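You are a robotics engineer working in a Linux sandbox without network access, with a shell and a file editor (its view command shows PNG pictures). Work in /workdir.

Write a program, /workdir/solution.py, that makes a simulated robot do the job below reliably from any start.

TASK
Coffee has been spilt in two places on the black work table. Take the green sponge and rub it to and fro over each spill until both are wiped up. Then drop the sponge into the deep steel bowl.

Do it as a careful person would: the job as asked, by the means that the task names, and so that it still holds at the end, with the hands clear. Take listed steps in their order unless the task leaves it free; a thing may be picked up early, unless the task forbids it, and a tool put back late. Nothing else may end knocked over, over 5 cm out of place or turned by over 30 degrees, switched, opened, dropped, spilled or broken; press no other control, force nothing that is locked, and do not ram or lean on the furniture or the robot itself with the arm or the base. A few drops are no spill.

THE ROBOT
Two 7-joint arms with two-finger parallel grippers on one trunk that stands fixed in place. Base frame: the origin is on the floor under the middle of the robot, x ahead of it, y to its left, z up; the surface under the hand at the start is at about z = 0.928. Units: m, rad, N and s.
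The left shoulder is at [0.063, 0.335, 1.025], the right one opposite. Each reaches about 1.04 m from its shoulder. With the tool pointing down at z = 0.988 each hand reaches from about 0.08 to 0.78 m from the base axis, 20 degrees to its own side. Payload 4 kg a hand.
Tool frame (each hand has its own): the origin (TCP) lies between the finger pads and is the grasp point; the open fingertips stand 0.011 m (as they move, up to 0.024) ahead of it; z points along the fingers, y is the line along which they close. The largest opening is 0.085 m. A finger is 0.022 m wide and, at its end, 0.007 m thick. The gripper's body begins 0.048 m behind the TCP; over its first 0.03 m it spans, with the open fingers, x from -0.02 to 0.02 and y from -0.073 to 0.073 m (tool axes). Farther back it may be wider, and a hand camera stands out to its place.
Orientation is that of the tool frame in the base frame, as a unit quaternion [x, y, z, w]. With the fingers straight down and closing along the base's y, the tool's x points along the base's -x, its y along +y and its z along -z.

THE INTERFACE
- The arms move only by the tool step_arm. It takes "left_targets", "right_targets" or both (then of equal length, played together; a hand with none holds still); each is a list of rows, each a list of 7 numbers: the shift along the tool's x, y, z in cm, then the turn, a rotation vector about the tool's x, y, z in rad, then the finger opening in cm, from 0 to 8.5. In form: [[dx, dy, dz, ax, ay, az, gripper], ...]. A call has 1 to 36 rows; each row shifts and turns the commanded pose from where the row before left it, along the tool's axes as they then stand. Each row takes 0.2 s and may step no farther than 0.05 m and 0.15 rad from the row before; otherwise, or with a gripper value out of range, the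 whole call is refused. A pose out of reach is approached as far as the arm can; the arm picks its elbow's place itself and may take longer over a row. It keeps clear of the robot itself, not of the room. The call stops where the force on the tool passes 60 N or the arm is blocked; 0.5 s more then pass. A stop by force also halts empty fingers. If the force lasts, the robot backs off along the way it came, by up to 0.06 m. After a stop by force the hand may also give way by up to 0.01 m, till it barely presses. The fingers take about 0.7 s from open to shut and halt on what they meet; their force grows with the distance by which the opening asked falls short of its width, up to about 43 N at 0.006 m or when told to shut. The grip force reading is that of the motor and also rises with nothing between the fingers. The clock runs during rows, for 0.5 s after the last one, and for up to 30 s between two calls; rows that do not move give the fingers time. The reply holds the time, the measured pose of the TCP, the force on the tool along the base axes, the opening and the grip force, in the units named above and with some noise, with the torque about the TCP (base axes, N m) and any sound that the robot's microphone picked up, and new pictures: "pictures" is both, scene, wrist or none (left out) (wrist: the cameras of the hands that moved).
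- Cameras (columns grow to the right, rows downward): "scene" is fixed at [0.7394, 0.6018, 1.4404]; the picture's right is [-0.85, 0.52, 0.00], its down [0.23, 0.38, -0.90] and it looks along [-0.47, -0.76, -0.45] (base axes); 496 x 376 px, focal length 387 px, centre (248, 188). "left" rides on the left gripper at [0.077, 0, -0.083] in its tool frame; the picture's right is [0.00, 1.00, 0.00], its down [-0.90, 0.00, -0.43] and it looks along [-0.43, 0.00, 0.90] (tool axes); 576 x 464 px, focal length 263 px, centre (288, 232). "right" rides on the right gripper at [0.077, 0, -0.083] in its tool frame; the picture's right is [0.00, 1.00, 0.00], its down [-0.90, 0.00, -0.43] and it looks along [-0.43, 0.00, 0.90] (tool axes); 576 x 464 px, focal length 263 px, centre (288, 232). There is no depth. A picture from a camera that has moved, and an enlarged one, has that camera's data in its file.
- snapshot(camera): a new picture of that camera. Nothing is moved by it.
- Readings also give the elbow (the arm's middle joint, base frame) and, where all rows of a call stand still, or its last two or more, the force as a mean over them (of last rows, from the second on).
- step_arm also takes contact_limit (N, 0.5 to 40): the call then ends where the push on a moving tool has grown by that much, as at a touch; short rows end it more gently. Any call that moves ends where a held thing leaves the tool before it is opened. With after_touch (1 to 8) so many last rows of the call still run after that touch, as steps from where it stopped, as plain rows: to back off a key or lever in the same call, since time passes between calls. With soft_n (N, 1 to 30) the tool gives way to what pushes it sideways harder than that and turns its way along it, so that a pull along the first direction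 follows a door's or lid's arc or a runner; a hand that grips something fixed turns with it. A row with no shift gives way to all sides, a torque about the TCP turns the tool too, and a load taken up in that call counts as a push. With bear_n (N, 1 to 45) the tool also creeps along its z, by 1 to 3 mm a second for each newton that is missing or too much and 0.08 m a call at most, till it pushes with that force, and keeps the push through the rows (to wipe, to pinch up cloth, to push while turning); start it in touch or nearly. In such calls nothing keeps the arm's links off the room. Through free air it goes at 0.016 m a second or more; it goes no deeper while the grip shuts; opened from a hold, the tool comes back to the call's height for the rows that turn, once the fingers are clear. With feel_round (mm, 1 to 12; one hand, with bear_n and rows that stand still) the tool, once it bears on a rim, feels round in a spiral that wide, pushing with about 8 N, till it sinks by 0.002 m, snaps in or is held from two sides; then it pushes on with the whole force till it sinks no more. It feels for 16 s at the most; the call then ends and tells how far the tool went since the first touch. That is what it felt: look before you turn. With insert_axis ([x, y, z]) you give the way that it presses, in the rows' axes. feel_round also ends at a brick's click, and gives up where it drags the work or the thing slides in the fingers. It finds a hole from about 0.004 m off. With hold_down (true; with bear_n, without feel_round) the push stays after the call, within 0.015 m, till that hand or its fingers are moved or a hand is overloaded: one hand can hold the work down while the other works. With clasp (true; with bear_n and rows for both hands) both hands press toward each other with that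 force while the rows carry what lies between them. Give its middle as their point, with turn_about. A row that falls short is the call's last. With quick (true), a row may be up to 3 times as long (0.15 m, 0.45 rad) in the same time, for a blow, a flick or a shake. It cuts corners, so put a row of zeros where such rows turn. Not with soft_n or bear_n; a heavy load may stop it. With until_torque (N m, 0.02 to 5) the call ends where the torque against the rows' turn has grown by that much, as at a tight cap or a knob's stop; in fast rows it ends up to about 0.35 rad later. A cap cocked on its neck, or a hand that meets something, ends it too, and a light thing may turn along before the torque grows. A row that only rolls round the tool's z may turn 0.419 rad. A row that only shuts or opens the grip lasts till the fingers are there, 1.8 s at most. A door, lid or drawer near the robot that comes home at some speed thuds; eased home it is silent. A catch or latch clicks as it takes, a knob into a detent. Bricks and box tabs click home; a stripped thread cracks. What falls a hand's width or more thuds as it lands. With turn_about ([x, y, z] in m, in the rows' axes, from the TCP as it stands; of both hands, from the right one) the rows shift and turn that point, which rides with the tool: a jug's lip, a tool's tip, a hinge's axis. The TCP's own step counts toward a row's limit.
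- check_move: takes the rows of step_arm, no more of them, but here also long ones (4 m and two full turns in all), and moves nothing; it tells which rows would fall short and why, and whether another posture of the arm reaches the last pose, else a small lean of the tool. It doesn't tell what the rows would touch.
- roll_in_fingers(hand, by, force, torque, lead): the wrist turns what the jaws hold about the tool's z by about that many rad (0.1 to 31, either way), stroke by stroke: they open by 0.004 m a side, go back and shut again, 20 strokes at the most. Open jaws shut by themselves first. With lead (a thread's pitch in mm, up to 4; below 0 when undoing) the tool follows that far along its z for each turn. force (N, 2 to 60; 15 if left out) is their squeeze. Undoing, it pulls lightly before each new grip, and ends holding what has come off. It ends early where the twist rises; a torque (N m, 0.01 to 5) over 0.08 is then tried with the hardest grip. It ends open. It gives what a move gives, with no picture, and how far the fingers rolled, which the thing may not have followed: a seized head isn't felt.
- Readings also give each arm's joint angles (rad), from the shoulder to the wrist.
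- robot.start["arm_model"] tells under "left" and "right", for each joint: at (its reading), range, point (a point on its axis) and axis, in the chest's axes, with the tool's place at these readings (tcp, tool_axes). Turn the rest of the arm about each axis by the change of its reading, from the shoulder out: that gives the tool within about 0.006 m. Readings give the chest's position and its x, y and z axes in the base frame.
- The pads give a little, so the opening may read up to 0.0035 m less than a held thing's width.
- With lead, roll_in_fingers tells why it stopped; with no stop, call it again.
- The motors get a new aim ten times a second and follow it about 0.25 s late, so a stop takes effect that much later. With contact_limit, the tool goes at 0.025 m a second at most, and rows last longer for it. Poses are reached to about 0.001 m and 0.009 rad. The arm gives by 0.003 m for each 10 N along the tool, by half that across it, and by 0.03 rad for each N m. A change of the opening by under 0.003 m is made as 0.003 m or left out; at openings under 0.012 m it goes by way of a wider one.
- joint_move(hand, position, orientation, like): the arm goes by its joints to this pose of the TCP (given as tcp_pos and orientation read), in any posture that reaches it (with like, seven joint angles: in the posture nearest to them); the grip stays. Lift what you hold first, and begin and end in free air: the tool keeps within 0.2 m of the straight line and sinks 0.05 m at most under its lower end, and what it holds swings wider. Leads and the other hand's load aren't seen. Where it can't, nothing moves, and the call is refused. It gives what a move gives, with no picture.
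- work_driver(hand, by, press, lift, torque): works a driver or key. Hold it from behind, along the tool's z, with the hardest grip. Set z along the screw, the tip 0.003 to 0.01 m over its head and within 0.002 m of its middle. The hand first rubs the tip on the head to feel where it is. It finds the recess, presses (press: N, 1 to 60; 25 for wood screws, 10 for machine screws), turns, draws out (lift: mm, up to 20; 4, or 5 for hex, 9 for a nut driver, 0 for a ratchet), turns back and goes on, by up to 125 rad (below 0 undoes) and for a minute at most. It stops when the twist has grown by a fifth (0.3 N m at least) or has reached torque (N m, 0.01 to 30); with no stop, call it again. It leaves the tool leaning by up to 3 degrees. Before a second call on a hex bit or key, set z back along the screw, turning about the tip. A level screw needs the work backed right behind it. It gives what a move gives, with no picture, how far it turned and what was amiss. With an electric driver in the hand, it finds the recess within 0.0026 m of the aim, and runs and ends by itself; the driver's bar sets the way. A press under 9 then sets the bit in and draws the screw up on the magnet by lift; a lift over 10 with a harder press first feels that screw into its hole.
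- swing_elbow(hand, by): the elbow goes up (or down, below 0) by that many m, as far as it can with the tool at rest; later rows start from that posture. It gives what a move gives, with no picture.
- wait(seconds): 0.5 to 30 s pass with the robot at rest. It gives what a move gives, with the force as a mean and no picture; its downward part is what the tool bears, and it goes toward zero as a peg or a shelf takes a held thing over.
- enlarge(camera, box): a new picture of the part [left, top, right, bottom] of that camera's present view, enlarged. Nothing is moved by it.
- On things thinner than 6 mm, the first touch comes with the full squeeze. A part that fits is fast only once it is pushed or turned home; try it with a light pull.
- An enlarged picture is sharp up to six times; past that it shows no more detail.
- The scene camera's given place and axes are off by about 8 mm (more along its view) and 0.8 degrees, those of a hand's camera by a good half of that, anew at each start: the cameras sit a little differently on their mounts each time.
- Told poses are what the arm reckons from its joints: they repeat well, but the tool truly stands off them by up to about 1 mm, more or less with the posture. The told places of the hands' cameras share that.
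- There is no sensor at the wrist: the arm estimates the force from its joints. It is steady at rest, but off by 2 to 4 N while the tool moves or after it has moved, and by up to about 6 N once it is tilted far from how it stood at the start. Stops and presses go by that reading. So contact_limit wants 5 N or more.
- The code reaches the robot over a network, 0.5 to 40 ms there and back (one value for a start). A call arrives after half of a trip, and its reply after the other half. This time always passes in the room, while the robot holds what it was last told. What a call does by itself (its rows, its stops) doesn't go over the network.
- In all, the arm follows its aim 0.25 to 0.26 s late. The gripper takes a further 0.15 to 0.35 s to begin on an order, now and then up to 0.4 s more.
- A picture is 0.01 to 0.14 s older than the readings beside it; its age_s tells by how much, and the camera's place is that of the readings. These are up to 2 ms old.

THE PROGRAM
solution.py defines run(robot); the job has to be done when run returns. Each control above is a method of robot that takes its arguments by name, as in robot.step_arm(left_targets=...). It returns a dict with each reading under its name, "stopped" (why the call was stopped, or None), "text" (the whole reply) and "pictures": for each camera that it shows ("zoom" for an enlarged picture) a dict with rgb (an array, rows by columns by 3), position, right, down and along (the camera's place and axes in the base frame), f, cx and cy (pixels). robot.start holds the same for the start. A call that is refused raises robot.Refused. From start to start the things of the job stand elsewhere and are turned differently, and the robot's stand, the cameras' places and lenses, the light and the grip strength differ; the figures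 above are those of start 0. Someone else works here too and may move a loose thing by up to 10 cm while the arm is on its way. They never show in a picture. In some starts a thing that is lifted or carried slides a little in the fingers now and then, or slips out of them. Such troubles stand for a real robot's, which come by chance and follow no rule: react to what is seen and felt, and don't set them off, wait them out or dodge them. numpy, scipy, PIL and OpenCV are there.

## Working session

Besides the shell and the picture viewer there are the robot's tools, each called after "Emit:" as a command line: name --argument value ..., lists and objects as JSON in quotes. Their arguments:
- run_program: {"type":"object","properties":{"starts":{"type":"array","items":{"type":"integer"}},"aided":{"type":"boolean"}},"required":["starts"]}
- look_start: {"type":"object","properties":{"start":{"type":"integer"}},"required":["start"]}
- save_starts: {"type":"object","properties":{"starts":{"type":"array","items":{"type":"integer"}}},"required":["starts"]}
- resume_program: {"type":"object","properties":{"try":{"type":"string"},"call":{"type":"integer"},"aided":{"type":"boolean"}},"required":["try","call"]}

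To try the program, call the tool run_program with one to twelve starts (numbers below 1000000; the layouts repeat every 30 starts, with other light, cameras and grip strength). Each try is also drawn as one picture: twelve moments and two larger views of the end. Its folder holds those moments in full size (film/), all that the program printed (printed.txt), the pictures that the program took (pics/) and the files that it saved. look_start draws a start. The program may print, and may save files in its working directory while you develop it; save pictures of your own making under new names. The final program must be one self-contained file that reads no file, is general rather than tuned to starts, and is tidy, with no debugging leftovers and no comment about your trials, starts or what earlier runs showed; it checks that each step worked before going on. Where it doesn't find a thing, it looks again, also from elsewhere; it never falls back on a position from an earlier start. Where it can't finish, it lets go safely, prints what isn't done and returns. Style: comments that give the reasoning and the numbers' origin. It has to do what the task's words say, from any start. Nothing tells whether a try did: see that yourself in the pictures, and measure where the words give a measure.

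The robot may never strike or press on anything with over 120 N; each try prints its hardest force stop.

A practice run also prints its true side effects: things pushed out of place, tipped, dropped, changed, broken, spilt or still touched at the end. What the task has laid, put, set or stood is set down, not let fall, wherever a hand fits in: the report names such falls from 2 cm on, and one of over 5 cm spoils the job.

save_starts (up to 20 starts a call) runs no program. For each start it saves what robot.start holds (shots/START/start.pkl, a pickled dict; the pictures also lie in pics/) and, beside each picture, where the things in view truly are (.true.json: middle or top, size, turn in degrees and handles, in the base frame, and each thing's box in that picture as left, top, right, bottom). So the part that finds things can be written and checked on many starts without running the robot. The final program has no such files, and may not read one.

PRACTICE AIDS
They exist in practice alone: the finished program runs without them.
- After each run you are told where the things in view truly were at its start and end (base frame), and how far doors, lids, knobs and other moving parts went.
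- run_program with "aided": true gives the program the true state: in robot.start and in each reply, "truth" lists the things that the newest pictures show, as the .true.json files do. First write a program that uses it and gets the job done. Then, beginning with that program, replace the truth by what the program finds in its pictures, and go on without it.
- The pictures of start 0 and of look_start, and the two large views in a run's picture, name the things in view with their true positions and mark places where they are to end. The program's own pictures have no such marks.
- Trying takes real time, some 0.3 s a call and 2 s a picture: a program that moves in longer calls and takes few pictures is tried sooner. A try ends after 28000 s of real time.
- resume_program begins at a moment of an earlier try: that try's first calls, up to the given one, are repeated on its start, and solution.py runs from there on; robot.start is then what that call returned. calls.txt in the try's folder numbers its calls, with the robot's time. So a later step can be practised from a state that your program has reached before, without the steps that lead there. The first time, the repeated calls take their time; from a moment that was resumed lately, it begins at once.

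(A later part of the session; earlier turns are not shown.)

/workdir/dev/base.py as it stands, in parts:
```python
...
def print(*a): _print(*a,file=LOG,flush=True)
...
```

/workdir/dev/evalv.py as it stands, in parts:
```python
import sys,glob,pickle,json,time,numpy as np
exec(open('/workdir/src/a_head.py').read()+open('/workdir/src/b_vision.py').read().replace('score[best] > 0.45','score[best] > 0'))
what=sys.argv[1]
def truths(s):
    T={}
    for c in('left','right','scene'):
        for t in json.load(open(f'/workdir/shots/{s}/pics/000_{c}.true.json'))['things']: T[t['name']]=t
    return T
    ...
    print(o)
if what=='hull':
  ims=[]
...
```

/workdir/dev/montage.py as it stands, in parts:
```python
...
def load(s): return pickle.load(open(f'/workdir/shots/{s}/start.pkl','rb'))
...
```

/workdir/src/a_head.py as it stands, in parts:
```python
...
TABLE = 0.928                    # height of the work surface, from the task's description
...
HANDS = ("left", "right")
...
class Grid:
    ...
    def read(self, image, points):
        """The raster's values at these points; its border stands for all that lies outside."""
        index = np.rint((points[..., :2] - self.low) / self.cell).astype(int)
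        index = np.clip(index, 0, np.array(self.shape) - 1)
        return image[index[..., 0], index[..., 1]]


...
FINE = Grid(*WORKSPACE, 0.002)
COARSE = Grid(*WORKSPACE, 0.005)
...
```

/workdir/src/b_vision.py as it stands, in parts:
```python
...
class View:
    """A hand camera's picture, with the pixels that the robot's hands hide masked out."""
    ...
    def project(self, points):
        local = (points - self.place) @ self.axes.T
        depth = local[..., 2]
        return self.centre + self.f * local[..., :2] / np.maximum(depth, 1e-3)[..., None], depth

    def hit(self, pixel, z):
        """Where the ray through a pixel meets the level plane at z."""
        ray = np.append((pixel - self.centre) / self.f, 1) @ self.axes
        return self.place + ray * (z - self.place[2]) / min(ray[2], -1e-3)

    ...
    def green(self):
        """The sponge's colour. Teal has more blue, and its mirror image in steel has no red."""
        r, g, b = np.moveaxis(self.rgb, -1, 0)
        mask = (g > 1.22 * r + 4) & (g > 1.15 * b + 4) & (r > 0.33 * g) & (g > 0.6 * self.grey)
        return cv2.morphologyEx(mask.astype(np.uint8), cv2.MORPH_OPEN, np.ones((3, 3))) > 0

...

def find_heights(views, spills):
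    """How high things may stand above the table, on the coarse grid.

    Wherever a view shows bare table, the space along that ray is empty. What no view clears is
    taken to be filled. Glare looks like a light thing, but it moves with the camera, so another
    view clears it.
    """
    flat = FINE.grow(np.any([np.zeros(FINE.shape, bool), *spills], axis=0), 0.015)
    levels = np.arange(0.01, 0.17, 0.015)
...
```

Emit:
run_program --starts '[1,32,63,94,305,1208,43213,900016]'

```text
start 1: the program ran to its end; ended at 84 s after 37 calls; force stops 0; side effects: none; picture: runs/008_start1/film.png
truly, at the start (base frame, m): green sponge middle [0.57, 0.2, 0.943]; deep steel bowl middle [0.398, -0.285, 0.978], turned -67.0 degrees; brass pestle middle [0.575, -0.115, 0.998], turned -90.0 degrees; cream jug middle [0.622, 0.071, 0.978], turned 110.0 degrees; brass mortar middle [0.64, -0.21, 0.964], turned -90.0 degrees; dried lime middle [0.696, -0.087, 0.942], turned -90.0 degrees; sour cherry middle [0.593, -0.349, 0.942], turned -90.0 degrees; front noodle roll middle [0.704, 0.3, 1.016], turned to 0.0 degrees (shut 0.0, open 360.0); sour cherry middle [0.616, -0.349, 0.942], turned -90.0 degrees; sour cherry middle [0.593, -0.372, 0.942], turned -90.0 degrees
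truly, at the end (base frame, m): green sponge middle [0.402, -0.293, 0.96]; deep steel bowl middle [0.399, -0.287, 0.978], turned -67.0 degrees; cream jug middle [0.622, 0.071, 0.978], turned 110.0 degrees; brass pestle middle [0.575, -0.115, 0.998], turned -90.0 degrees; front noodle roll middle [0.704, 0.3, 1.016], turned to 0.0 degrees (shut 0.0, open 360.0); sour cherry middle [0.593, -0.349, 0.942], turned -90.0 degrees; back noodle roll middle [0.733, 0.3, 1.016], turned to 0.0 degrees (shut 0.0, open 360.0); dried lime middle [0.696, -0.087, 0.942], turned -90.0 degrees; saucer middle [0.605, -0.36, 0.937], turned -90.0 degrees; sour cherry middle [0.616, -0.349, 0.942], turned -90.0 degrees
truly, parts that move: front noodle roll turns from 0 (shut) to 360 (open) degrees: 0 at the start, 0 to 0 on the way, 0 at the end; cherry stoner plunger slides from 0 (shut) to 22 (open) mm: -0 at the start, -0 to -0 on the way, -0 at the end; back noodle roll turns from 0 (shut) to 360 (open) degrees: 0 at the start, 0 to 0 on the way, 0 at the end; churn dasher turns from 0 (shut) to 360 (open) degrees: 0 at the start, 0 to 0 on the way, 0 at the end

start 32: the program ran to its end; ended at 84 s after 37 calls; force stops 0; side effects: none; picture: runs/008_start32/film.png
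truly, at the start (base frame, m): green sponge middle [0.57, 0.15, 0.943]; deep steel bowl middle [0.356, -0.301, 0.978], turned -30.0 degrees; brass pestle middle [0.575, -0.165, 0.998], turned -90.0 degrees; cream jug middle [0.622, 0.021, 0.978], turned 110.0 degrees; brass mortar middle [0.64, -0.26, 0.964], turned -90.0 degrees; front noodle roll middle [0.704, 0.25, 1.016], turned to 0.0 degrees (shut 0.0, open 360.0); back noodle roll middle [0.733, 0.25, 1.016], turned to 0.0 degrees (shut 0.0, open 360.0); dried lime middle [0.696, -0.137, 0.942], turned -90.0 degrees
truly, at the end (base frame, m): green sponge middle [0.362, -0.309, 0.961]; deep steel bowl middle [0.356, -0.301, 0.978], turned -30.0 degrees; cream jug middle [0.622, 0.021, 0.978], turned 110.0 degrees; brass pestle middle [0.575, -0.165, 0.998], turned -90.0 degrees; front noodle roll middle [0.704, 0.25, 1.016], turned to 0.0 degrees (shut 0.0, open 360.0); back noodle roll middle [0.733, 0.25, 1.016], turned to 0.0 degrees (shut 0.0, open 360.0); sour cherry middle [0.593, -0.422, 0.942], turned -90.0 degrees; saucer middle [0.605, -0.41, 0.937], turned -90.0 degrees
truly, parts that move: front noodle roll turns from 0 (shut) to 360 (open) degrees: 0 at the start, 0 to 0 on the way, 0 at the end; back noodle roll turns from 0 (shut) to 360 (open) degrees: 0 at the start, 0 to 0 on the way, 0 at the end; cherry stoner plunger slides from 0 (shut) to 22 (open) mm: -0 at the start, -0 to -0 on the way, -0 at the end; noodle roller crank turns from 0 (shut) to 360 (open) degrees: 0 at the start, 0 to 0 on the way, 0 at the end; churn dasher turns from 0 (shut) to 360 (open) degrees: 0 at the start, 0 to 0 on the way, 0 at the end

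start 63: the program ran to its end; ended at 82 s after 37 calls; force stops 0; side effects: none; picture: runs/008_start63/film.png
truly, at the start (base frame, m): green sponge middle [0.57, 0.2, 0.943]; deep steel bowl middle [0.42, -0.301, 0.978], turned -5.0 degrees; brass pestle middle [0.575, -0.115, 0.998], turned -90.0 degrees; cream jug middle [0.622, 0.071, 0.978], turned 110.0 degrees; brass mortar middle [0.64, -0.21, 0.964], turned -90.0 degrees; sour cherry middle [0.593, -0.349, 0.942], turned -90.0 degrees; sour cherry middle [0.593, -0.372, 0.942], turned -90.0 degrees; front noodle roll middle [0.704, 0.3, 1.016], turned to 0.0 degrees (shut 0.0, open 360.0); sour cherry middle [0.616, -0.349, 0.942], turned -90.0 degrees; saucer middle [0.605, -0.36, 0.937], turned -90.0 degrees; dried lime middle [0.696, -0.087, 0.942], turned -90.0 degrees
truly, at the end (base frame, m): green sponge middle [0.422, -0.308, 0.96]; deep steel bowl middle [0.421, -0.302, 0.978], turned -4.0 degrees; cream jug middle [0.622, 0.071, 0.978], turned 110.0 degrees; brass pestle middle [0.575, -0.115, 0.998], turned -90.0 degrees; front noodle roll middle [0.704, 0.3, 1.016], turned to 0.0 degrees (shut 0.0, open 360.0); back noodle roll middle [0.733, 0.3, 1.016], turned to 0.0 degrees (shut 0.0, open 360.0); dried lime middle [0.696, -0.087, 0.942], turned -90.0 degrees; saucer middle [0.605, -0.36, 0.937], turned -90.0 degrees
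truly, parts that move: front noodle roll turns from 0 (shut) to 360 (open) degrees: 0 at the start, 0 to 0 on the way, 0 at the end; cherry stoner plunger slides from 0 (shut) to 22 (open) mm: -0 at the start, -0 to -0 on the way, -0 at the end; back noodle roll turns from 0 (shut) to 360 (open) degrees: 0 at the start, 0 to 0 on the way, 0 at the end; noodle roller crank turns from 0 (shut) to 360 (open) degrees: 0 at the start, 0 to 0 on the way, 0 at the end; churn dasher turns from 0 (shut) to 360 (open) degrees: 0 at the start, 0 to 0 on the way, 0 at the end

start 94: the program ran to its end; ended at 85 s after 37 calls; force stops 0; side effects: none; picture: runs/008_start94/film.png
truly, at the start (base frame, m): green sponge middle [0.62, 0.25, 0.943]; deep steel bowl middle [0.437, -0.226, 0.978], turned 52.0 degrees; brass pestle middle [0.625, -0.065, 0.998], turned -90.0 degrees; brass mortar middle [0.69, -0.16, 0.964], turned -90.0 degrees; cream jug middle [0.672, 0.121, 0.978], turned 110.0 degrees
truly, at the end (base frame, m): green sponge middle [0.44, -0.234, 0.96]; deep steel bowl middle [0.437, -0.226, 0.978], turned 52.0 degrees; brass pestle middle [0.625, -0.065, 0.998], turned -90.0 degrees; cream jug middle [0.672, 0.121, 0.978], turned 110.0 degrees
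truly, parts that move: cherry stoner plunger slides from 0 (shut) to 22 (open) mm: -0 at the start, -0 to -0 on the way, -0 at the end; front noodle roll turns from 0 (shut) to 360 (open) degrees: 0 at the start, 0 to 0 on the way, 0 at the end; back noodle roll turns from 0 (shut) to 360 (open) degrees: 0 at the start, 0 to 0 on the way, 0 at the end

start 305: the program ran to its end; ended at 86 s after 37 calls; force stops 0; side effects: none; picture: runs/008_start305/film.png
truly, at the start (base frame, m): green sponge middle [0.67, 0.2, 0.943]; deep steel bowl middle [0.462, -0.317, 0.978], turned 23.0 degrees; brass pestle middle [0.675, -0.115, 0.998], turned -90.0 degrees
truly, at the end (base frame, m): green sponge middle [0.465, -0.325, 0.961]; deep steel bowl middle [0.462, -0.318, 0.978], turned 23.0 degrees; cream jug middle [0.722, 0.071, 0.978], turned 110.0 degrees; brass pestle middle [0.675, -0.115, 0.998], turned -90.0 degrees
truly, parts that move: front noodle roll turns from 0 (shut) to 360 (open) degrees: 0 at the start, 0 to 0 on the way, 0 at the end; back noodle roll turns from 0 (shut) to 360 (open) degrees: 0 at the start, 0 to 0 on the way, 0 at the end; noodle roller crank turns from 0 (shut) to 360 (open) degrees: 0 at the start, 0 to 0 on the way, 0 at the end; churn dasher turns from 0 (shut) to 360 (open) degrees: 0 at the start, 0 to 0 on the way, 0 at the end; cherry stoner plunger slides from 0 (shut) to 22 (open) mm: -0 at the start, -0 to -0 on the way, -0 at the end

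start 1208: the program ran to its end; ended at 84 s after 37 calls; force stops 0; side effects: none; picture: runs/008_start1208/film.png
truly, at the start (base frame, m): green sponge middle [0.57, 0.15, 0.943]; deep steel bowl middle [0.398, -0.343, 0.978], turned 171.0 degrees; brass pestle middle [0.575, -0.165, 0.998], turned -90.0 degrees; cream jug middle [0.622, 0.021, 0.978], turned 110.0 degrees; brass mortar middle [0.64, -0.26, 0.964], turned -90.0 degrees; front noodle roll middle [0.704, 0.25, 1.016], turned to 0.0 degrees (shut 0.0, open 360.0)
truly, at the end (base frame, m): green sponge middle [0.402, -0.351, 0.961]; deep steel bowl middle [0.398, -0.344, 0.978], turned 171.0 degrees; cream jug middle [0.622, 0.021, 0.978], turned 110.0 degrees; brass pestle middle [0.575, -0.165, 0.998], turned -90.0 degrees; front noodle roll middle [0.704, 0.25, 1.016], turned to 0.0 degrees (shut 0.0, open 360.0); sour cherry middle [0.593, -0.399, 0.942], turned -90.0 degrees; sour cherry middle [0.593, -0.422, 0.942], turned -90.0 degrees; saucer middle [0.605, -0.41, 0.937], turned -90.0 degrees; sour cherry middle [0.616, -0.422, 0.942], turned -90.0 degrees
truly, parts that move: front noodle roll turns from 0 (shut) to 360 (open) degrees: 0 at the start, 0 to 0 on the way, 0 at the end; cherry stoner plunger slides from 0 (shut) to 22 (open) mm: -0 at the start, -0 to -0 on the way, -0 at the end; back noodle roll turns from 0 (shut) to 360 (open) degrees: 0 at the start, 0 to 0 on the way, 0 at the end; noodle roller crank turns from 0 (shut) to 360 (open) degrees: 0 at the start, 0 to 0 on the way, 0 at the end

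start 43213: the program ran to its end; ended at 86 s after 37 calls; force stops 0; side effects: none; picture: runs/008_start43213/film.png
truly, at the start (base frame, m): green sponge middle [0.62, 0.2, 0.943]; deep steel bowl middle [0.418, -0.332, 0.978], turned -13.0 degrees; brass pestle middle [0.625, -0.115, 0.998], turned -90.0 degrees; brass mortar middle [0.69, -0.21, 0.964], turned -90.0 degrees; cream jug middle [0.672, 0.071, 0.978], turned 110.0 degrees
truly, at the end (base frame, m): green sponge middle [0.422, -0.338, 0.96]; deep steel bowl middle [0.418, -0.333, 0.978], turned -13.0 degrees; cream jug middle [0.672, 0.071, 0.978], turned 110.0 degrees; brass pestle middle [0.625, -0.115, 0.998], turned -90.0 degrees; front noodle roll middle [0.754, 0.3, 1.016], turned to 0.0 degrees (shut 0.0, open 360.0)
truly, parts that move: cherry stoner plunger slides from 0 (shut) to 22 (open) mm: -0 at the start, -0 to -0 on the way, -0 at the end; front noodle roll turns from 0 (shut) to 360 (open) degrees: 0 at the start, 0 to 0 on the way, 0 at the end; back noodle roll turns from 0 (shut) to 360 (open) degrees: 0 at the start, 0 to 0 on the way, 0 at the end

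start 900016: the program ran to its end; ended at 83 s after 37 calls; force stops 0; side effects: none; picture: runs/008_start900016/film.png
truly, at the start (base frame, m): green sponge middle [0.62, 0.15, 0.943]; deep steel bowl middle [0.46, -0.215, 0.978], turned -16.0 degrees; brass pestle middle [0.625, -0.165, 0.998], turned -90.0 degrees; cream jug middle [0.672, 0.021, 0.978], turned 110.0 degrees; brass mortar middle [0.69, -0.26, 0.964], turned -90.0 degrees
truly, at the end (base frame, m): green sponge middle [0.463, -0.221, 0.96]; deep steel bowl middle [0.46, -0.216, 0.978], turned -15.0 degrees; cream jug middle [0.672, 0.021, 0.978], turned 110.0 degrees; brass pestle middle [0.625, -0.165, 0.998], turned -90.0 degrees; front noodle roll middle [0.754, 0.25, 1.016], turned to 0.0 degrees (shut 0.0, open 360.0)
truly, parts that move: cherry stoner plunger slides from 0 (shut) to 22 (open) mm: -0 at the start, -0 to -0 on the way, -0 at the end; front noodle roll turns from 0 (shut) to 360 (open) degrees: 0 at the start, 0 to 0 on the way, 0 at the end; back noodle roll turns from 0 (shut) to 360 (open) degrees: 0 at the start, 0 to 0 on the way, 0 at the end; noodle roller crank turns from 0 (shut) to 360 (open) degrees: 0 at the start, 0 to 0 on the way, 0 at the end; churn dasher turns from 0 (shut) to 360 (open) degrees: 0 at the start, 0 to 0 on the way, 0 at the end
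```

```bash
cd /workdir/runs
for d in 008_*; do echo == $d $(grep -E "^(sponge|start)" $d/log.txt | sed -E 's/bowl.*//; s/([0-9]\.[0-9]{3})[0-9]*/\1/g; s/ +0.943 *//; s/sponge//' | tr -d '\n') $(grep -E "^bowl" $d/log.txt | sed -E 's/array//; s/([0-9]\.[0-9]{3})[0-9]*/\1/g; s/, +1.029 *//; s/bowl//' | tr -d '\n'); grep -E "\['|stop [^N]" $d/log.txt | cut -c1-200; done
```

```text
== 008_start1 start [0.564 0.196] [0.568 0.209] [0.566 0.209] [0.565 0.208] [0.565 0.208] (([ 0.391, -0.287]), 0.803) (([ 0.396 , -0.282]), 0.893) (([ 0.407, -0.294 ]), 0.819) (([ 0.407, -0.292 ]), 0.673)
== 008_start1208 start [0.559 0.143] [0.563 0.158] [0.563 0.158] [0.563 0.158] [0.563 0.157] (([ 0.41 , -0.336]), 0.756) (([ 0.405, -0.345]), 0.879) (([ 0.407, -0.347]), 0.774) (([ 0.405, -0.345]), 0.620)
== 008_start305 start [0.668 0.196] [0.665 0.201] [0.666 0.201] [0.665 0.201] [0.665 0.201] (([ 0.467, -0.316]), 0.702) (([ 0.460, -0.328]), 0.835) (([ 0.467, -0.316]), 0.661) None
== 008_start32 start [0.578 0.153] [0.573 0.145] [0.571 0.145] [0.571 0.145] [0.571 0.146] (([ 0.360, -0.294 ]), 0.549) (([ 0.354 , -0.305]), 0.792) (([ 0.352, -0.296]), 0.788) None
== 008_start43213 start [0.622 0.204] [0.624 0.205] [0.621 0.205] [0.621 0.205] [0.621 0.204] (([ 0.426 , -0.328]), 0.688) (([ 0.419, -0.338 ]), 0.867) (([ 0.416, -0.338 ]), 0.799) (([ 0.418, -0.336 ]), 0.557)
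== 008_start63 start [0.565 0.196] [0.564 0.197] [0.566 0.197] [0.566 0.198] [0.566 0.198] (([ 0.414, -0.296]), 0.742) (([ 0.412 , -0.300]), 0.827) (([ 0.418, -0.294 ]), 0.623) (([ 0.418, -0.292 ]), 0.525)
== 008_start900016 start [0.623 0.158] [0.626 0.151] [0.624 0.151] [0.624 0.152] [0.624 0.152] (([ 0.456, -0.212]), 0.916) (([ 0.458 , -0.209]), 0.872) (([ 0.456 , -0.217]), 0.834) (([ 0.460, -0.212 ]), 0.543)
== 008_start94 start [0.621 0.256] [0.624 0.249] [0.626 0.250] [0.625 0.251] [0.626 0.251] (([ 0.44 , -0.228]), 0.792) (([ 0.428 , -0.238]), 0.652) (([ 0.428, -0.228]), 0.645) None
```

```bash
cd /workdir; python3 - <<'E'
s=open('src/b_vision.py').read()
a=s.index('def find_heights')
s=s[:a]+'''def find_raised(views):
    """Points on whatever stands up from the table, by stereo between three close views.

    The other two views are warped onto the first as if all lay at one height; a pixel's height is
    the one at which its surroundings match in both. The two shifts are square to each other, so an
    edge of any direction can be placed. Glare and the floor come out below the table.
    """
    def local(image):
        return cv2.blur(image, (9, 9))

    first = views[0]
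    rows, columns = first.clear.shape
    pixels = np.dstack(np.meshgrid(np.arange(columns), np.arange(rows)))
    rays = np.dstack([(pixels - first.centre) / first.f, np.ones((rows, columns))]) @ first.axes
    shades = [np.log(view.rgb.mean(-1) + 0.25 * view.grey) for view in views]
    shades = [shade - cv2.GaussianBlur(shade, (0, 0), 4) for shade in shades]
    mean = local(shades[0])
    variance = local(shades[0] ** 2) - mean ** 2
    frame = np.float32([[100, 60], [476, 60], [476, 300], [100, 300]])   # any four pixels will do
    # Even steps in inverse distance are even steps in the picture, here of about half a pixel.
    above = first.place[2] - TABLE
    levels = above - 1 / np.arange(1 / (above + 0.03), 1 / max(above - 0.19, 0.09), 0.06)
    scores = []
    for level in levels:
        spots = np.array([first.hit(pixel, TABLE + level) for pixel in frame])
        matches = []
        for view, shade in zip(views[1:], shades[1:]):
            warp = cv2.getPerspectiveTransform(np.float32(view.project(spots)[0]), frame)
            moved = cv2.warpPerspective(shade, warp, (columns, rows))
            seen = cv2.warpPerspective(view.clear.astype(np.float32), warp, (columns, rows)) > 0.9
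            other = local(moved)
            spread = np.sqrt((variance + 1e-4) * (local(moved ** 2) - other ** 2 + 1e-4))
            matches.append(np.where(seen, (local(moved * shades[0]) - mean * other) / spread, -1))
        scores.append(np.minimum(*matches).astype(np.float32))
    scores = np.array(scores)
    index = scores.argmax(0)
    best = scores.max(0)
    steps = np.abs(np.arange(len(levels))[:, None, None] - index)
    rival = np.where(steps > 6, scores, -1).max(0)
    sponge = cv2.dilate(first.green().astype(np.uint8), np.ones((15, 15), np.uint8)) > 0
    good = (best > 0.8) & (best > rival + 0.1) & first.clear & ~sponge & (levels[index] > 0.012)
    # Chance matches are specks; a real surface gives a patch of like heights.
    labelled = np.where(good, index + 1, 0).astype(np.int16)
    cv2.filterSpeckles(labelled, 0, 60, 2)
    good = labelled > 0
    drop = TABLE + levels[index[good]] - first.place[2]
    return first.place + rays[good] * (drop / rays[good][:, 2])[:, None]


'''
open('src/b_vision.py','w').write(s)
e=open('dev/evalv.py').read()
e=e[:e.index("if what=='hull'")]+'''if what=='stereo':
  ims=[]
  for d in sys.argv[2:]:
    s=int(d.split('start')[1])%30; T=truths(s); P=[]
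    for h in HANDS:
        V=[View(*pickle.load(open(glob.glob(f'/workdir/runs/{d}/p*_st{i}_{h}.pkl')[0],'rb'))) for i in range(3)]
        t0=time.time(); P.append(find_raised(V)); print(len(P[-1]),f'{time.time()-t0:.1f}s')
    P=np.vstack(P); H=np.zeros(COARSE.shape); ij=np.rint((P[:,:2]-COARSE.low)/COARSE.cell).astype(int); k=np.all((ij>=0)&(ij<COARSE.shape),1)
    np.maximum.at(H,tuple(ij[k].T),P[k,2]-TABLE)
    im=cv2.applyColorMap((np.clip(H/.2,0,1)*255).astype('u1'),cv2.COLORMAP_JET); im[H==0]=0; im=cv2.resize(im,None,fx=2.5,fy=2.5,interpolation=0)
    for n,t in T.items():
        c=((np.array(t['centre'][:2])-FINE.low)/.002).astype(int)[::-1]
        cv2.circle(im,tuple(map(int,c)),int(min(t['size'][:2])/.004) if 'size' in t else 14,(255,255,255),1)
    im[-1]=90; im[:,-1]=90; ims.append(im[:,130:])
  cv2.imwrite('/workdir/dev/o.png',np.vstack([np.hstack(ims[i:i+3]) for i in range(0,len(ims),3)]))
'''
open('dev/evalv.py','w').write(e)
E
python3 dev/evalv.py stereo 008_start1 008_start32 008_start63 008_start94 008_start305 008_start900016 | paste -s
```

```text
7909 1.5s	13180 1.3s	3758 1.2s	7134 1.4s	5705 1.2s	12692 1.1s	4721 1.0s	9469 0.9s	2461 1.3s	6092 1.1s	4252 1.4s	11536 0.9s
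```

View /workdir/dev/o.png

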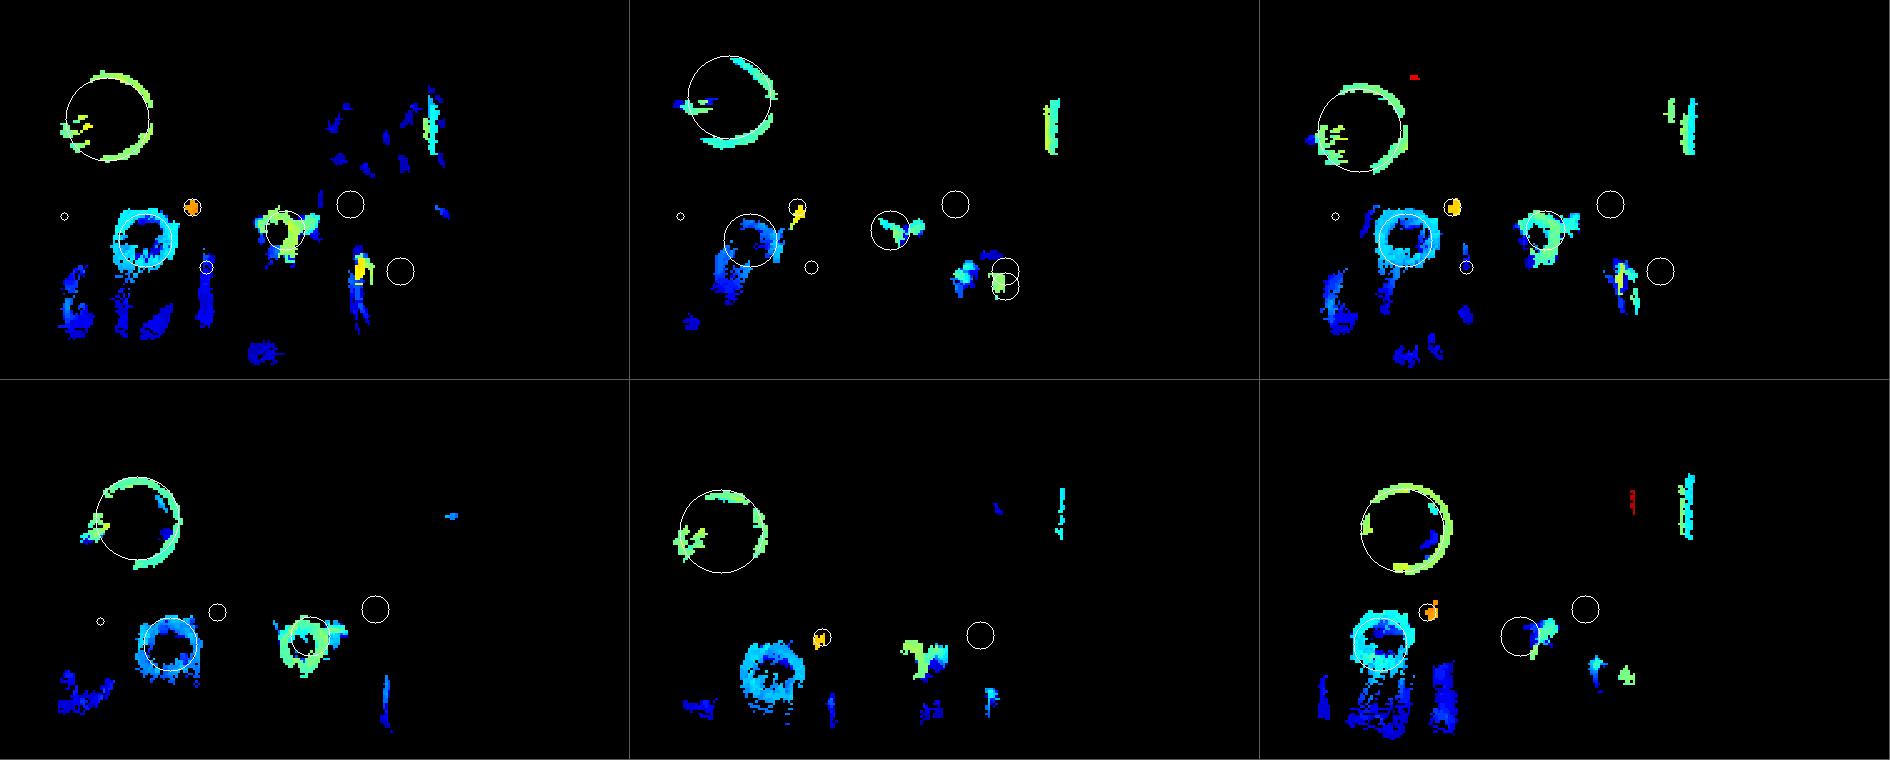

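```bash
cd /workdir && ls && cat src/a_head.py
```

```text
dev
pics
runs
shots
solution.py
src
start0
"""Wipe two coffee spills off the table with the sponge, then drop the sponge into the bowl.

Everything is found with the hand cameras: they are closer and better aligned than the scene
camera. Lengths are in m and angles in rad, in the base frame unless said otherwise.
"""
import functools
import itertools
from collections import namedtuple

import cv2
import numpy as np
from scipy.optimize import least_squares
from scipy.spatial.transform import Rotation

TABLE = 0.928                    # height of the work surface, from the task's description
SPONGE = (0.087, 0.058, 0.030)   # length, width and thickness of the sponge
BOWL_RADIUS, BOWL_HEIGHT = 0.085, 0.101
OPEN = 0.085                     # the fingers' largest opening
HANDS = ("left", "right")
UP = np.array([0.0, 0.0, 1.0])


# ---------------------------------------------------------------- shapes

def heading(angle):
    """Level unit vector at that angle from the base's x."""
    return np.array([np.cos(angle), np.sin(angle), 0.0])


def bearing(vector):
    return np.arctan2(vector[1], vector[0])


def wrap(angle, period=2 * np.pi):
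    return (angle + period / 2) % period - period / 2


def at_height(point, z):
    return np.array([point[0], point[1], z])


def corners(box):
    """The eight corners of a box given as its spans along x, y and z."""
    return np.array(list(itertools.product(*box)))


def hand_boxes(opening):
    """The hand as boxes in the tool frame, from the gripper's data and its outline."""
    half = opening / 2
    tip = 0.024 - 0.013 * (opening / OPEN) ** 2.5      # the tips advance as the fingers shut
    boxes = [((-0.020, 0.020), (-0.073, 0.073), (-0.090, -0.048)),   # palm and outer links
             ((-0.042, 0.042), (-0.042, 0.042), (-0.310, -0.085)),   # body and wrist
             ((0.040, 0.100), (-0.015, 0.015), (-0.120, -0.073)),    # hand camera
             ((-0.062, -0.035), (-0.018, 0.018), (-0.116, -0.074)),  # housing opposite to it
             ((0.040, 0.085), (-0.045, 0.045), (-0.170, -0.135))]    # the wrist's own housing
    for side in (-1, 1):
        boxes.append(((-0.011, 0.011), (side * half, side * (half + 0.012)), (-0.030, tip)))
        boxes.append(((-0.020, 0.020), (side * (half - 0.010), side * (half + 0.031)),
                      (-0.050, tip - 0.036)))                        # the finger's knuckle
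    return boxes


def tool_pose(readings, hand):
    return (np.array(readings[hand + "_tcp_pos"]),
            Rotation.from_quat(readings[hand + "_orientation"]).as_matrix())


class Grid:
    """A level raster: rows run along the base's x and columns along its y."""

    def __init__(self, low, high, cell):
        self.low, self.cell = np.array(low[:2], float), cell
        axes = [np.arange(a, b, cell) for a, b in zip(low[:2], high[:2])]
        self.xy = np.stack(np.meshgrid(*axes, indexing="ij"), -1).astype(np.float32)
        self.shape = self.xy.shape[:2]

    def disc(self, radius):
        size = 2 * int(round(radius / self.cell)) + 1
        return cv2.getStructuringElement(cv2.MORPH_ELLIPSE, (size, size))

    def grow(self, mask, by):
        return cv2.dilate(mask.astype(np.uint8), self.disc(by)) > 0

    def shrink(self, mask, by):
        return cv2.erode(mask.astype(np.uint8), self.disc(by)) > 0

    def read(self, image, points):
        """The raster's values at these points; its border stands for all that lies outside."""
        index = np.rint((points[..., :2] - self.low) / self.cell).astype(int)
        index = np.clip(index, 0, np.array(self.shape) - 1)
        return image[index[..., 0], index[..., 1]]


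# All that either arm can reach in front of the robot.
WORKSPACE = ((0.16, -0.76), (0.92, 0.76))
FINE = Grid(*WORKSPACE, 0.002)
COARSE = Grid(*WORKSPACE, 0.005)


def blobs(mask, least):
    """The connected parts of a mask that have at least so many cells."""
    count, labels, stats, _ = cv2.connectedComponentsWithStats(mask.astype(np.uint8))
    return [labels == i for i in range(1, count) if stats[i, cv2.CC_STAT_AREA] >= least]
```

```bash
cd /workdir && cat src/b_vision.py
```

```text
# ---------------------------------------------------------------- seeing

class View:
    """A hand camera's picture, with the pixels that the robot's hands hide masked out."""

    def __init__(self, picture, readings):
        self.place = np.array(picture["position"], float)
        self.axes = np.array([picture["right"], picture["down"], picture["along"]], float)
        self.f = picture["f"]
        self.centre = np.array([picture["cx"], picture["cy"]]) - 0.5
        self.rgb = cv2.GaussianBlur(picture["rgb"].astype(np.float32), (0, 0), 0.7)
        hidden = np.zeros(self.rgb.shape[:2], np.uint8)
        for hand in HANDS:
            tcp, axes = tool_pose(readings, hand)
            for box in hand_boxes(readings[hand + "_grip_width"]):
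                pixels, depth = self.project(tcp + corners(box) @ axes.T)
                if depth.min() > 0.01:
                    cv2.fillConvexPoly(hidden, cv2.convexHull(pixels.astype(np.int32)), 1)
        # A camera sits some 4 mm off its told place: 8 px at the fingers' distance.
        self.clear = cv2.dilate(hidden, np.ones((17, 17), np.uint8)) == 0
        self.grey = self._balance()

    def patches(self):
        return coffee_patches(self)

    def _balance(self):
        """Take out the colour cast: the black table is neutral. Returns its brightness."""
        image, seen = self.on_plane(self.rgb, Grid(*WORKSPACE, 0.008), TABLE)
        sample = image[seen] + 1
        sample = sample[np.ptp(sample, axis=1) < 0.3 * sample.max(1)]
        if len(sample) < 50:
            return 60.0
        level = sample.mean(1)
        darker = level <= np.percentile(level, 60)     # leaves out floor, glare and crockery
        self.rgb /= np.median(sample[darker] / level[darker, None], axis=0)
        return float(np.median(level[darker]))

    def project(self, points):
        local = (points - self.place) @ self.axes.T
        depth = local[..., 2]
        return self.centre + self.f * local[..., :2] / np.maximum(depth, 1e-3)[..., None], depth

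    def hit(self, pixel, z):
        """Where the ray through a pixel meets the level plane at z."""
        ray = np.append((pixel - self.centre) / self.f, 1) @ self.axes
        return self.place + ray * (z - self.place[2]) / min(ray[2], -1e-3)

    def on_plane(self, image, grid, z):
        """The image as seen from above if all of it lay at height z, and which cells it shows."""
        points = np.dstack([grid.xy, np.full(grid.shape, z, np.float32)])
        pixels = self.project(points)[0].astype(np.float32)
        seen = cv2.remap(self.clear.astype(np.uint8), pixels, None, cv2.INTER_NEAREST) > 0
        return cv2.remap(image, pixels, None, cv2.INTER_LINEAR,
                         borderMode=cv2.BORDER_REPLICATE), seen

    def green(self):
        """The sponge's colour. Teal has more blue, and its mirror image in steel has no red."""
        r, g, b = np.moveaxis(self.rgb, -1, 0)
        mask = (g > 1.22 * r + 4) & (g > 1.15 * b + 4) & (r > 0.33 * g) & (g > 0.6 * self.grey)
        return cv2.morphologyEx(mask.astype(np.uint8), cv2.MORPH_OPEN, np.ones((3, 3))) > 0

    def brown(self):
        """Red over blue as a share of the brightness: 0 on the table, 0.1 to 0.3 on coffee."""
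        rgb = cv2.GaussianBlur(self.rgb, (0, 0), 1.0)
        return (rgb[..., 0] - rgb[..., 2]) / (rgb.sum(-1) + 15)


# size is (longer level edge, shorter level edge, height); yaw is that of the longer edge.
Sponge = namedtuple("Sponge", "centre yaw size misfit whole")
ROUND = np.array([heading(a)[:2] for a in np.arange(32) * np.pi / 16])


def fit_sponge(view, blob):
    """The sponge-sized box, resting on one of its faces, whose outline matches the blob best.

    Outlines are compared by how far they extend in each direction. Where the blob runs into a
    hand or the picture's edge, the box may extend farther.
    """
    # Blur spreads the colour outward; the true edge is where half of it is left.
    strength = view.rgb[..., 1] - view.rgb[..., ::2].mean(-1)
    blob = blob & (strength > 0.5 * cv2.dilate(strength, np.ones((7, 7), np.uint8)))
    pixels = np.argwhere(blob)[:, ::-1].astype(float)
    along = pixels @ ROUND.T
    extent = along.max(0) + 0.5
    cut = cv2.dilate(np.pad(~view.clear, 1, constant_values=True).astype(np.uint8),
                     np.ones((5, 5), np.uint8))[1:-1, 1:-1] > 0
    ends = pixels[along.argmax(0)].astype(int)
    open_ended = cut[ends[:, 1], ends[:, 0]]
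    length, width, thickness = SPONGE
    best = None
    for size in (SPONGE, (length, thickness, width), (width, thickness, length)):
        box = corners([(-s / 2, s / 2) for s in size])
        guess = view.hit(pixels.mean(0), TABLE + size[2] / 2)
        scale = (guess - view.place) @ view.axes[2] / view.f

        def errors(pose):
            axes = np.array([heading(pose[2]), heading(pose[2] + np.pi / 2), UP])
            outline = view.project(at_height(pose, guess[2]) + box @ axes)[0]
            error = ((outline @ ROUND.T).max(0) - extent) * scale
            return np.where(open_ended & (error > 0), 0.05 * error, error)

        for yaw in (0, np.pi / 3, 2 * np.pi / 3):
            fit = least_squares(errors, [*guess[:2], yaw], x_scale=[0.01, 0.01, 0.3], max_nfev=25)
            # Lying flat is by far the likeliest, so another face has to fit clearly better.
            misfit = np.sqrt(np.mean(fit.fun ** 2)) + (0 if size is SPONGE else 0.0007)
            if best is None or misfit < best.misfit:
                best = Sponge(at_height(fit.x, guess[2]), fit.x[2], size, misfit,
                              open_ended.mean() < 0.2)
    return best


def find_sponge(view):
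    """The sponge as it lies on the table, or None."""
    found = []
    for blob in blobs(view.green(), 120):
        middle = view.hit(np.argwhere(blob).mean(0)[::-1], TABLE + SPONGE[2] / 2)
        area = blob.sum() * ((middle - view.place) @ view.axes[2] / view.f) ** 2
        inside = np.all(middle[:2] > WORKSPACE[0]) and np.all(middle[:2] < WORKSPACE[1])
        if inside and 0.0008 < area < 0.015:           # its faces have 17 to 50 square cm
            found.append(fit_sponge(view, blob))
    found = [sponge for sponge in found if sponge.misfit < 0.012]
    return min(found, key=lambda s: s.misfit + 0.004 * (not s.whole), default=None)


def coffee_patches(view):
    """Patches of coffee colour with bare table round them, as masks on the fine grid.

    Brass is yellower than coffee, wood and fruit are lighter than the table, and the floor has no
    table round it.
    """
    brown, seen = view.on_plane(view.brown(), FINE, TABLE)
    colour = view.on_plane(view.rgb, FINE, TABLE)[0]
    stained = FINE.grow(FINE.shrink(seen & (brown > 0.05), 0.004), 0.004)
    patches = []
    for blob in blobs(stained, 0.001 / FINE.cell ** 2):      # 10 square cm is more than drops
        rim = FINE.grow(blob, 0.020) & ~FINE.grow(blob, 0.008)
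        bare = np.mean(seen[rim] & (np.abs(brown[rim]) < 0.035))
        r, g, b = np.median(colour[blob], axis=0)
        if bare > 0.55 and r - g > 0.85 * (g - b) and g < np.median(colour[rim][:, 1]):
            patches.append(blob)
    return patches


def find_spills(views):
    """The puddles as masks on the fine grid, largest first.

    A puddle lies in the table's plane, so views from different places agree on where it is. They
    disagree on anything that stands up from the table.
    """
    patches = [(view, patch) for view in views for patch in view.patches]
    spills = []
    for (first, a), (second, b) in itertools.combinations(patches, 2):
        apart = np.linalg.norm(first.place - second.place) > 0.05
        if apart and (a & b).sum() > 0.55 * (a | b).sum():
            same = [spill for spill in spills if (spill & a).any()]
            spills = [spill for spill in spills if not (spill & a).any()]
            spills.append(np.any([a, b, *same], axis=0))
    return sorted(spills, key=np.sum, reverse=True)


def find_bowl(view):
    """The middle of the bowl's rim and how sure that is (0 to 1), or None.

    Seen from above at the rim's height, the rim is a circle of known size with a sharp edge all
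    along it. Each direction round a candidate votes with the edge that runs the right way there;
    edges across it vote against, which keeps marble veins and clutter from adding up.
    """
    z = TABLE + BOWL_HEIGHT
    shade = np.log(view.rgb.mean(-1) + 0.25 * view.grey)
    shade, seen = view.on_plane(shade, FINE, z)
    sponge = view.on_plane(view.green().astype(np.float32), FINE, z)[0] > 0.5
    seen = FINE.shrink(seen & ~sponge, 0.004)
    dx, dy = (cv2.Sobel(shade, cv2.CV_32F, *order) / 8 for order in ((0, 1), (1, 0)))
    # The structure tensor gives the two flanks of the thin bright rim the same sign.
    xx, yy, xy = (cv2.GaussianBlur(t, (0, 0), 0.9) for t in (dx * dx, dy * dy, dx * dy))
    norm = seen / (xx + yy + 0.04 ** 2)
    reach = int(BOWL_RADIUS / FINE.cell) + 3
    u, v = np.mgrid[-reach:reach + 1, -reach:reach + 1] * FINE.cell
    ring = np.exp(-0.5 * ((np.hypot(u, v) - (BOWL_RADIUS - 0.001)) / 0.0015) ** 2)
    ring /= ring.sum()
    angle = 2 * np.arctan2(v, u)

    def round_rim(image, weight):
        return cv2.filter2D(image.astype(np.float32), -1, (ring * weight).astype(np.float32),
                            borderType=cv2.BORDER_CONSTANT)

    votes = round_rim((xx - yy) * norm, np.cos(angle)) + round_rim(2 * xy * norm, np.sin(angle))
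    score = votes / np.maximum(round_rim(seen, 1), 0.7)
    best = np.unravel_index(score.argmax(), score.shape)
    return (at_height(FINE.xy[best], z), float(score[best])) if score[best] > 0.45 else None


def find_raised(views):
    """Points on whatever stands up from the table, by stereo between three close views.

    The other two views are warped onto the first as if all lay at one height; a pixel's height is
    the one at which its surroundings match in both. The two shifts are square to each other, so an
    edge of any direction can be placed. Glare and the floor come out below the table.
    """
    def local(image):
        return cv2.blur(image, (9, 9))

    first = views[0]
    rows, columns = first.clear.shape
    pixels = np.dstack(np.meshgrid(np.arange(columns), np.arange(rows)))
    rays = np.dstack([(pixels - first.centre) / first.f, np.ones((rows, columns))]) @ first.axes
    shades = [np.log(view.rgb.mean(-1) + 0.25 * view.grey) for view in views]
    shades = [shade - cv2.GaussianBlur(shade, (0, 0), 4) for shade in shades]
    mean = local(shades[0])
    variance = local(shades[0] ** 2) - mean ** 2
    frame = np.float32([[100, 60], [476, 60], [476, 300], [100, 300]])   # any four pixels will do
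    # Even steps in inverse distance are even steps in the picture, here of about half a pixel.
    above = first.place[2] - TABLE
    levels = above - 1 / np.arange(1 / (above + 0.03), 1 / max(above - 0.19, 0.09), 0.06)
    scores = []
    for level in levels:
        spots = np.array([first.hit(pixel, TABLE + level) for pixel in frame])
        matches = []
        for view, shade in zip(views[1:], shades[1:]):
            warp = cv2.getPerspectiveTransform(np.float32(view.project(spots)[0]), frame)
            moved = cv2.warpPerspective(shade, warp, (columns, rows))
            seen = cv2.warpPerspective(view.clear.astype(np.float32), warp, (columns, rows)) > 0.9
            other = local(moved)
            spread = np.sqrt((variance + 1e-4) * (local(moved ** 2) - other ** 2 + 1e-4))
            matches.append(np.where(seen, (local(moved * shades[0]) - mean * other) / spread, -1))
        scores.append(np.minimum(*matches).astype(np.float32))
    scores = np.array(scores)
    index = scores.argmax(0)
    best = scores.max(0)
    steps = np.abs(np.arange(len(levels))[:, None, None] - index)
    rival = np.where(steps > 6, scores, -1).max(0)
    sponge = cv2.dilate(first.green().astype(np.uint8), np.ones((15, 15), np.uint8)) > 0
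    good = (best > 0.8) & (best > rival + 0.1) & first.clear & ~sponge & (levels[index] > 0.012)
    # Chance matches are specks; a real surface gives a patch of like heights.
    labelled = np.where(good, index + 1, 0).astype(np.int16)
    cv2.filterSpeckles(labelled, 0, 60, 2)
    good = labelled > 0
    drop = TABLE + levels[index[good]] - first.place[2]
    return first.place + rays[good] * (drop / rays[good][:, 2])[:, None]
```

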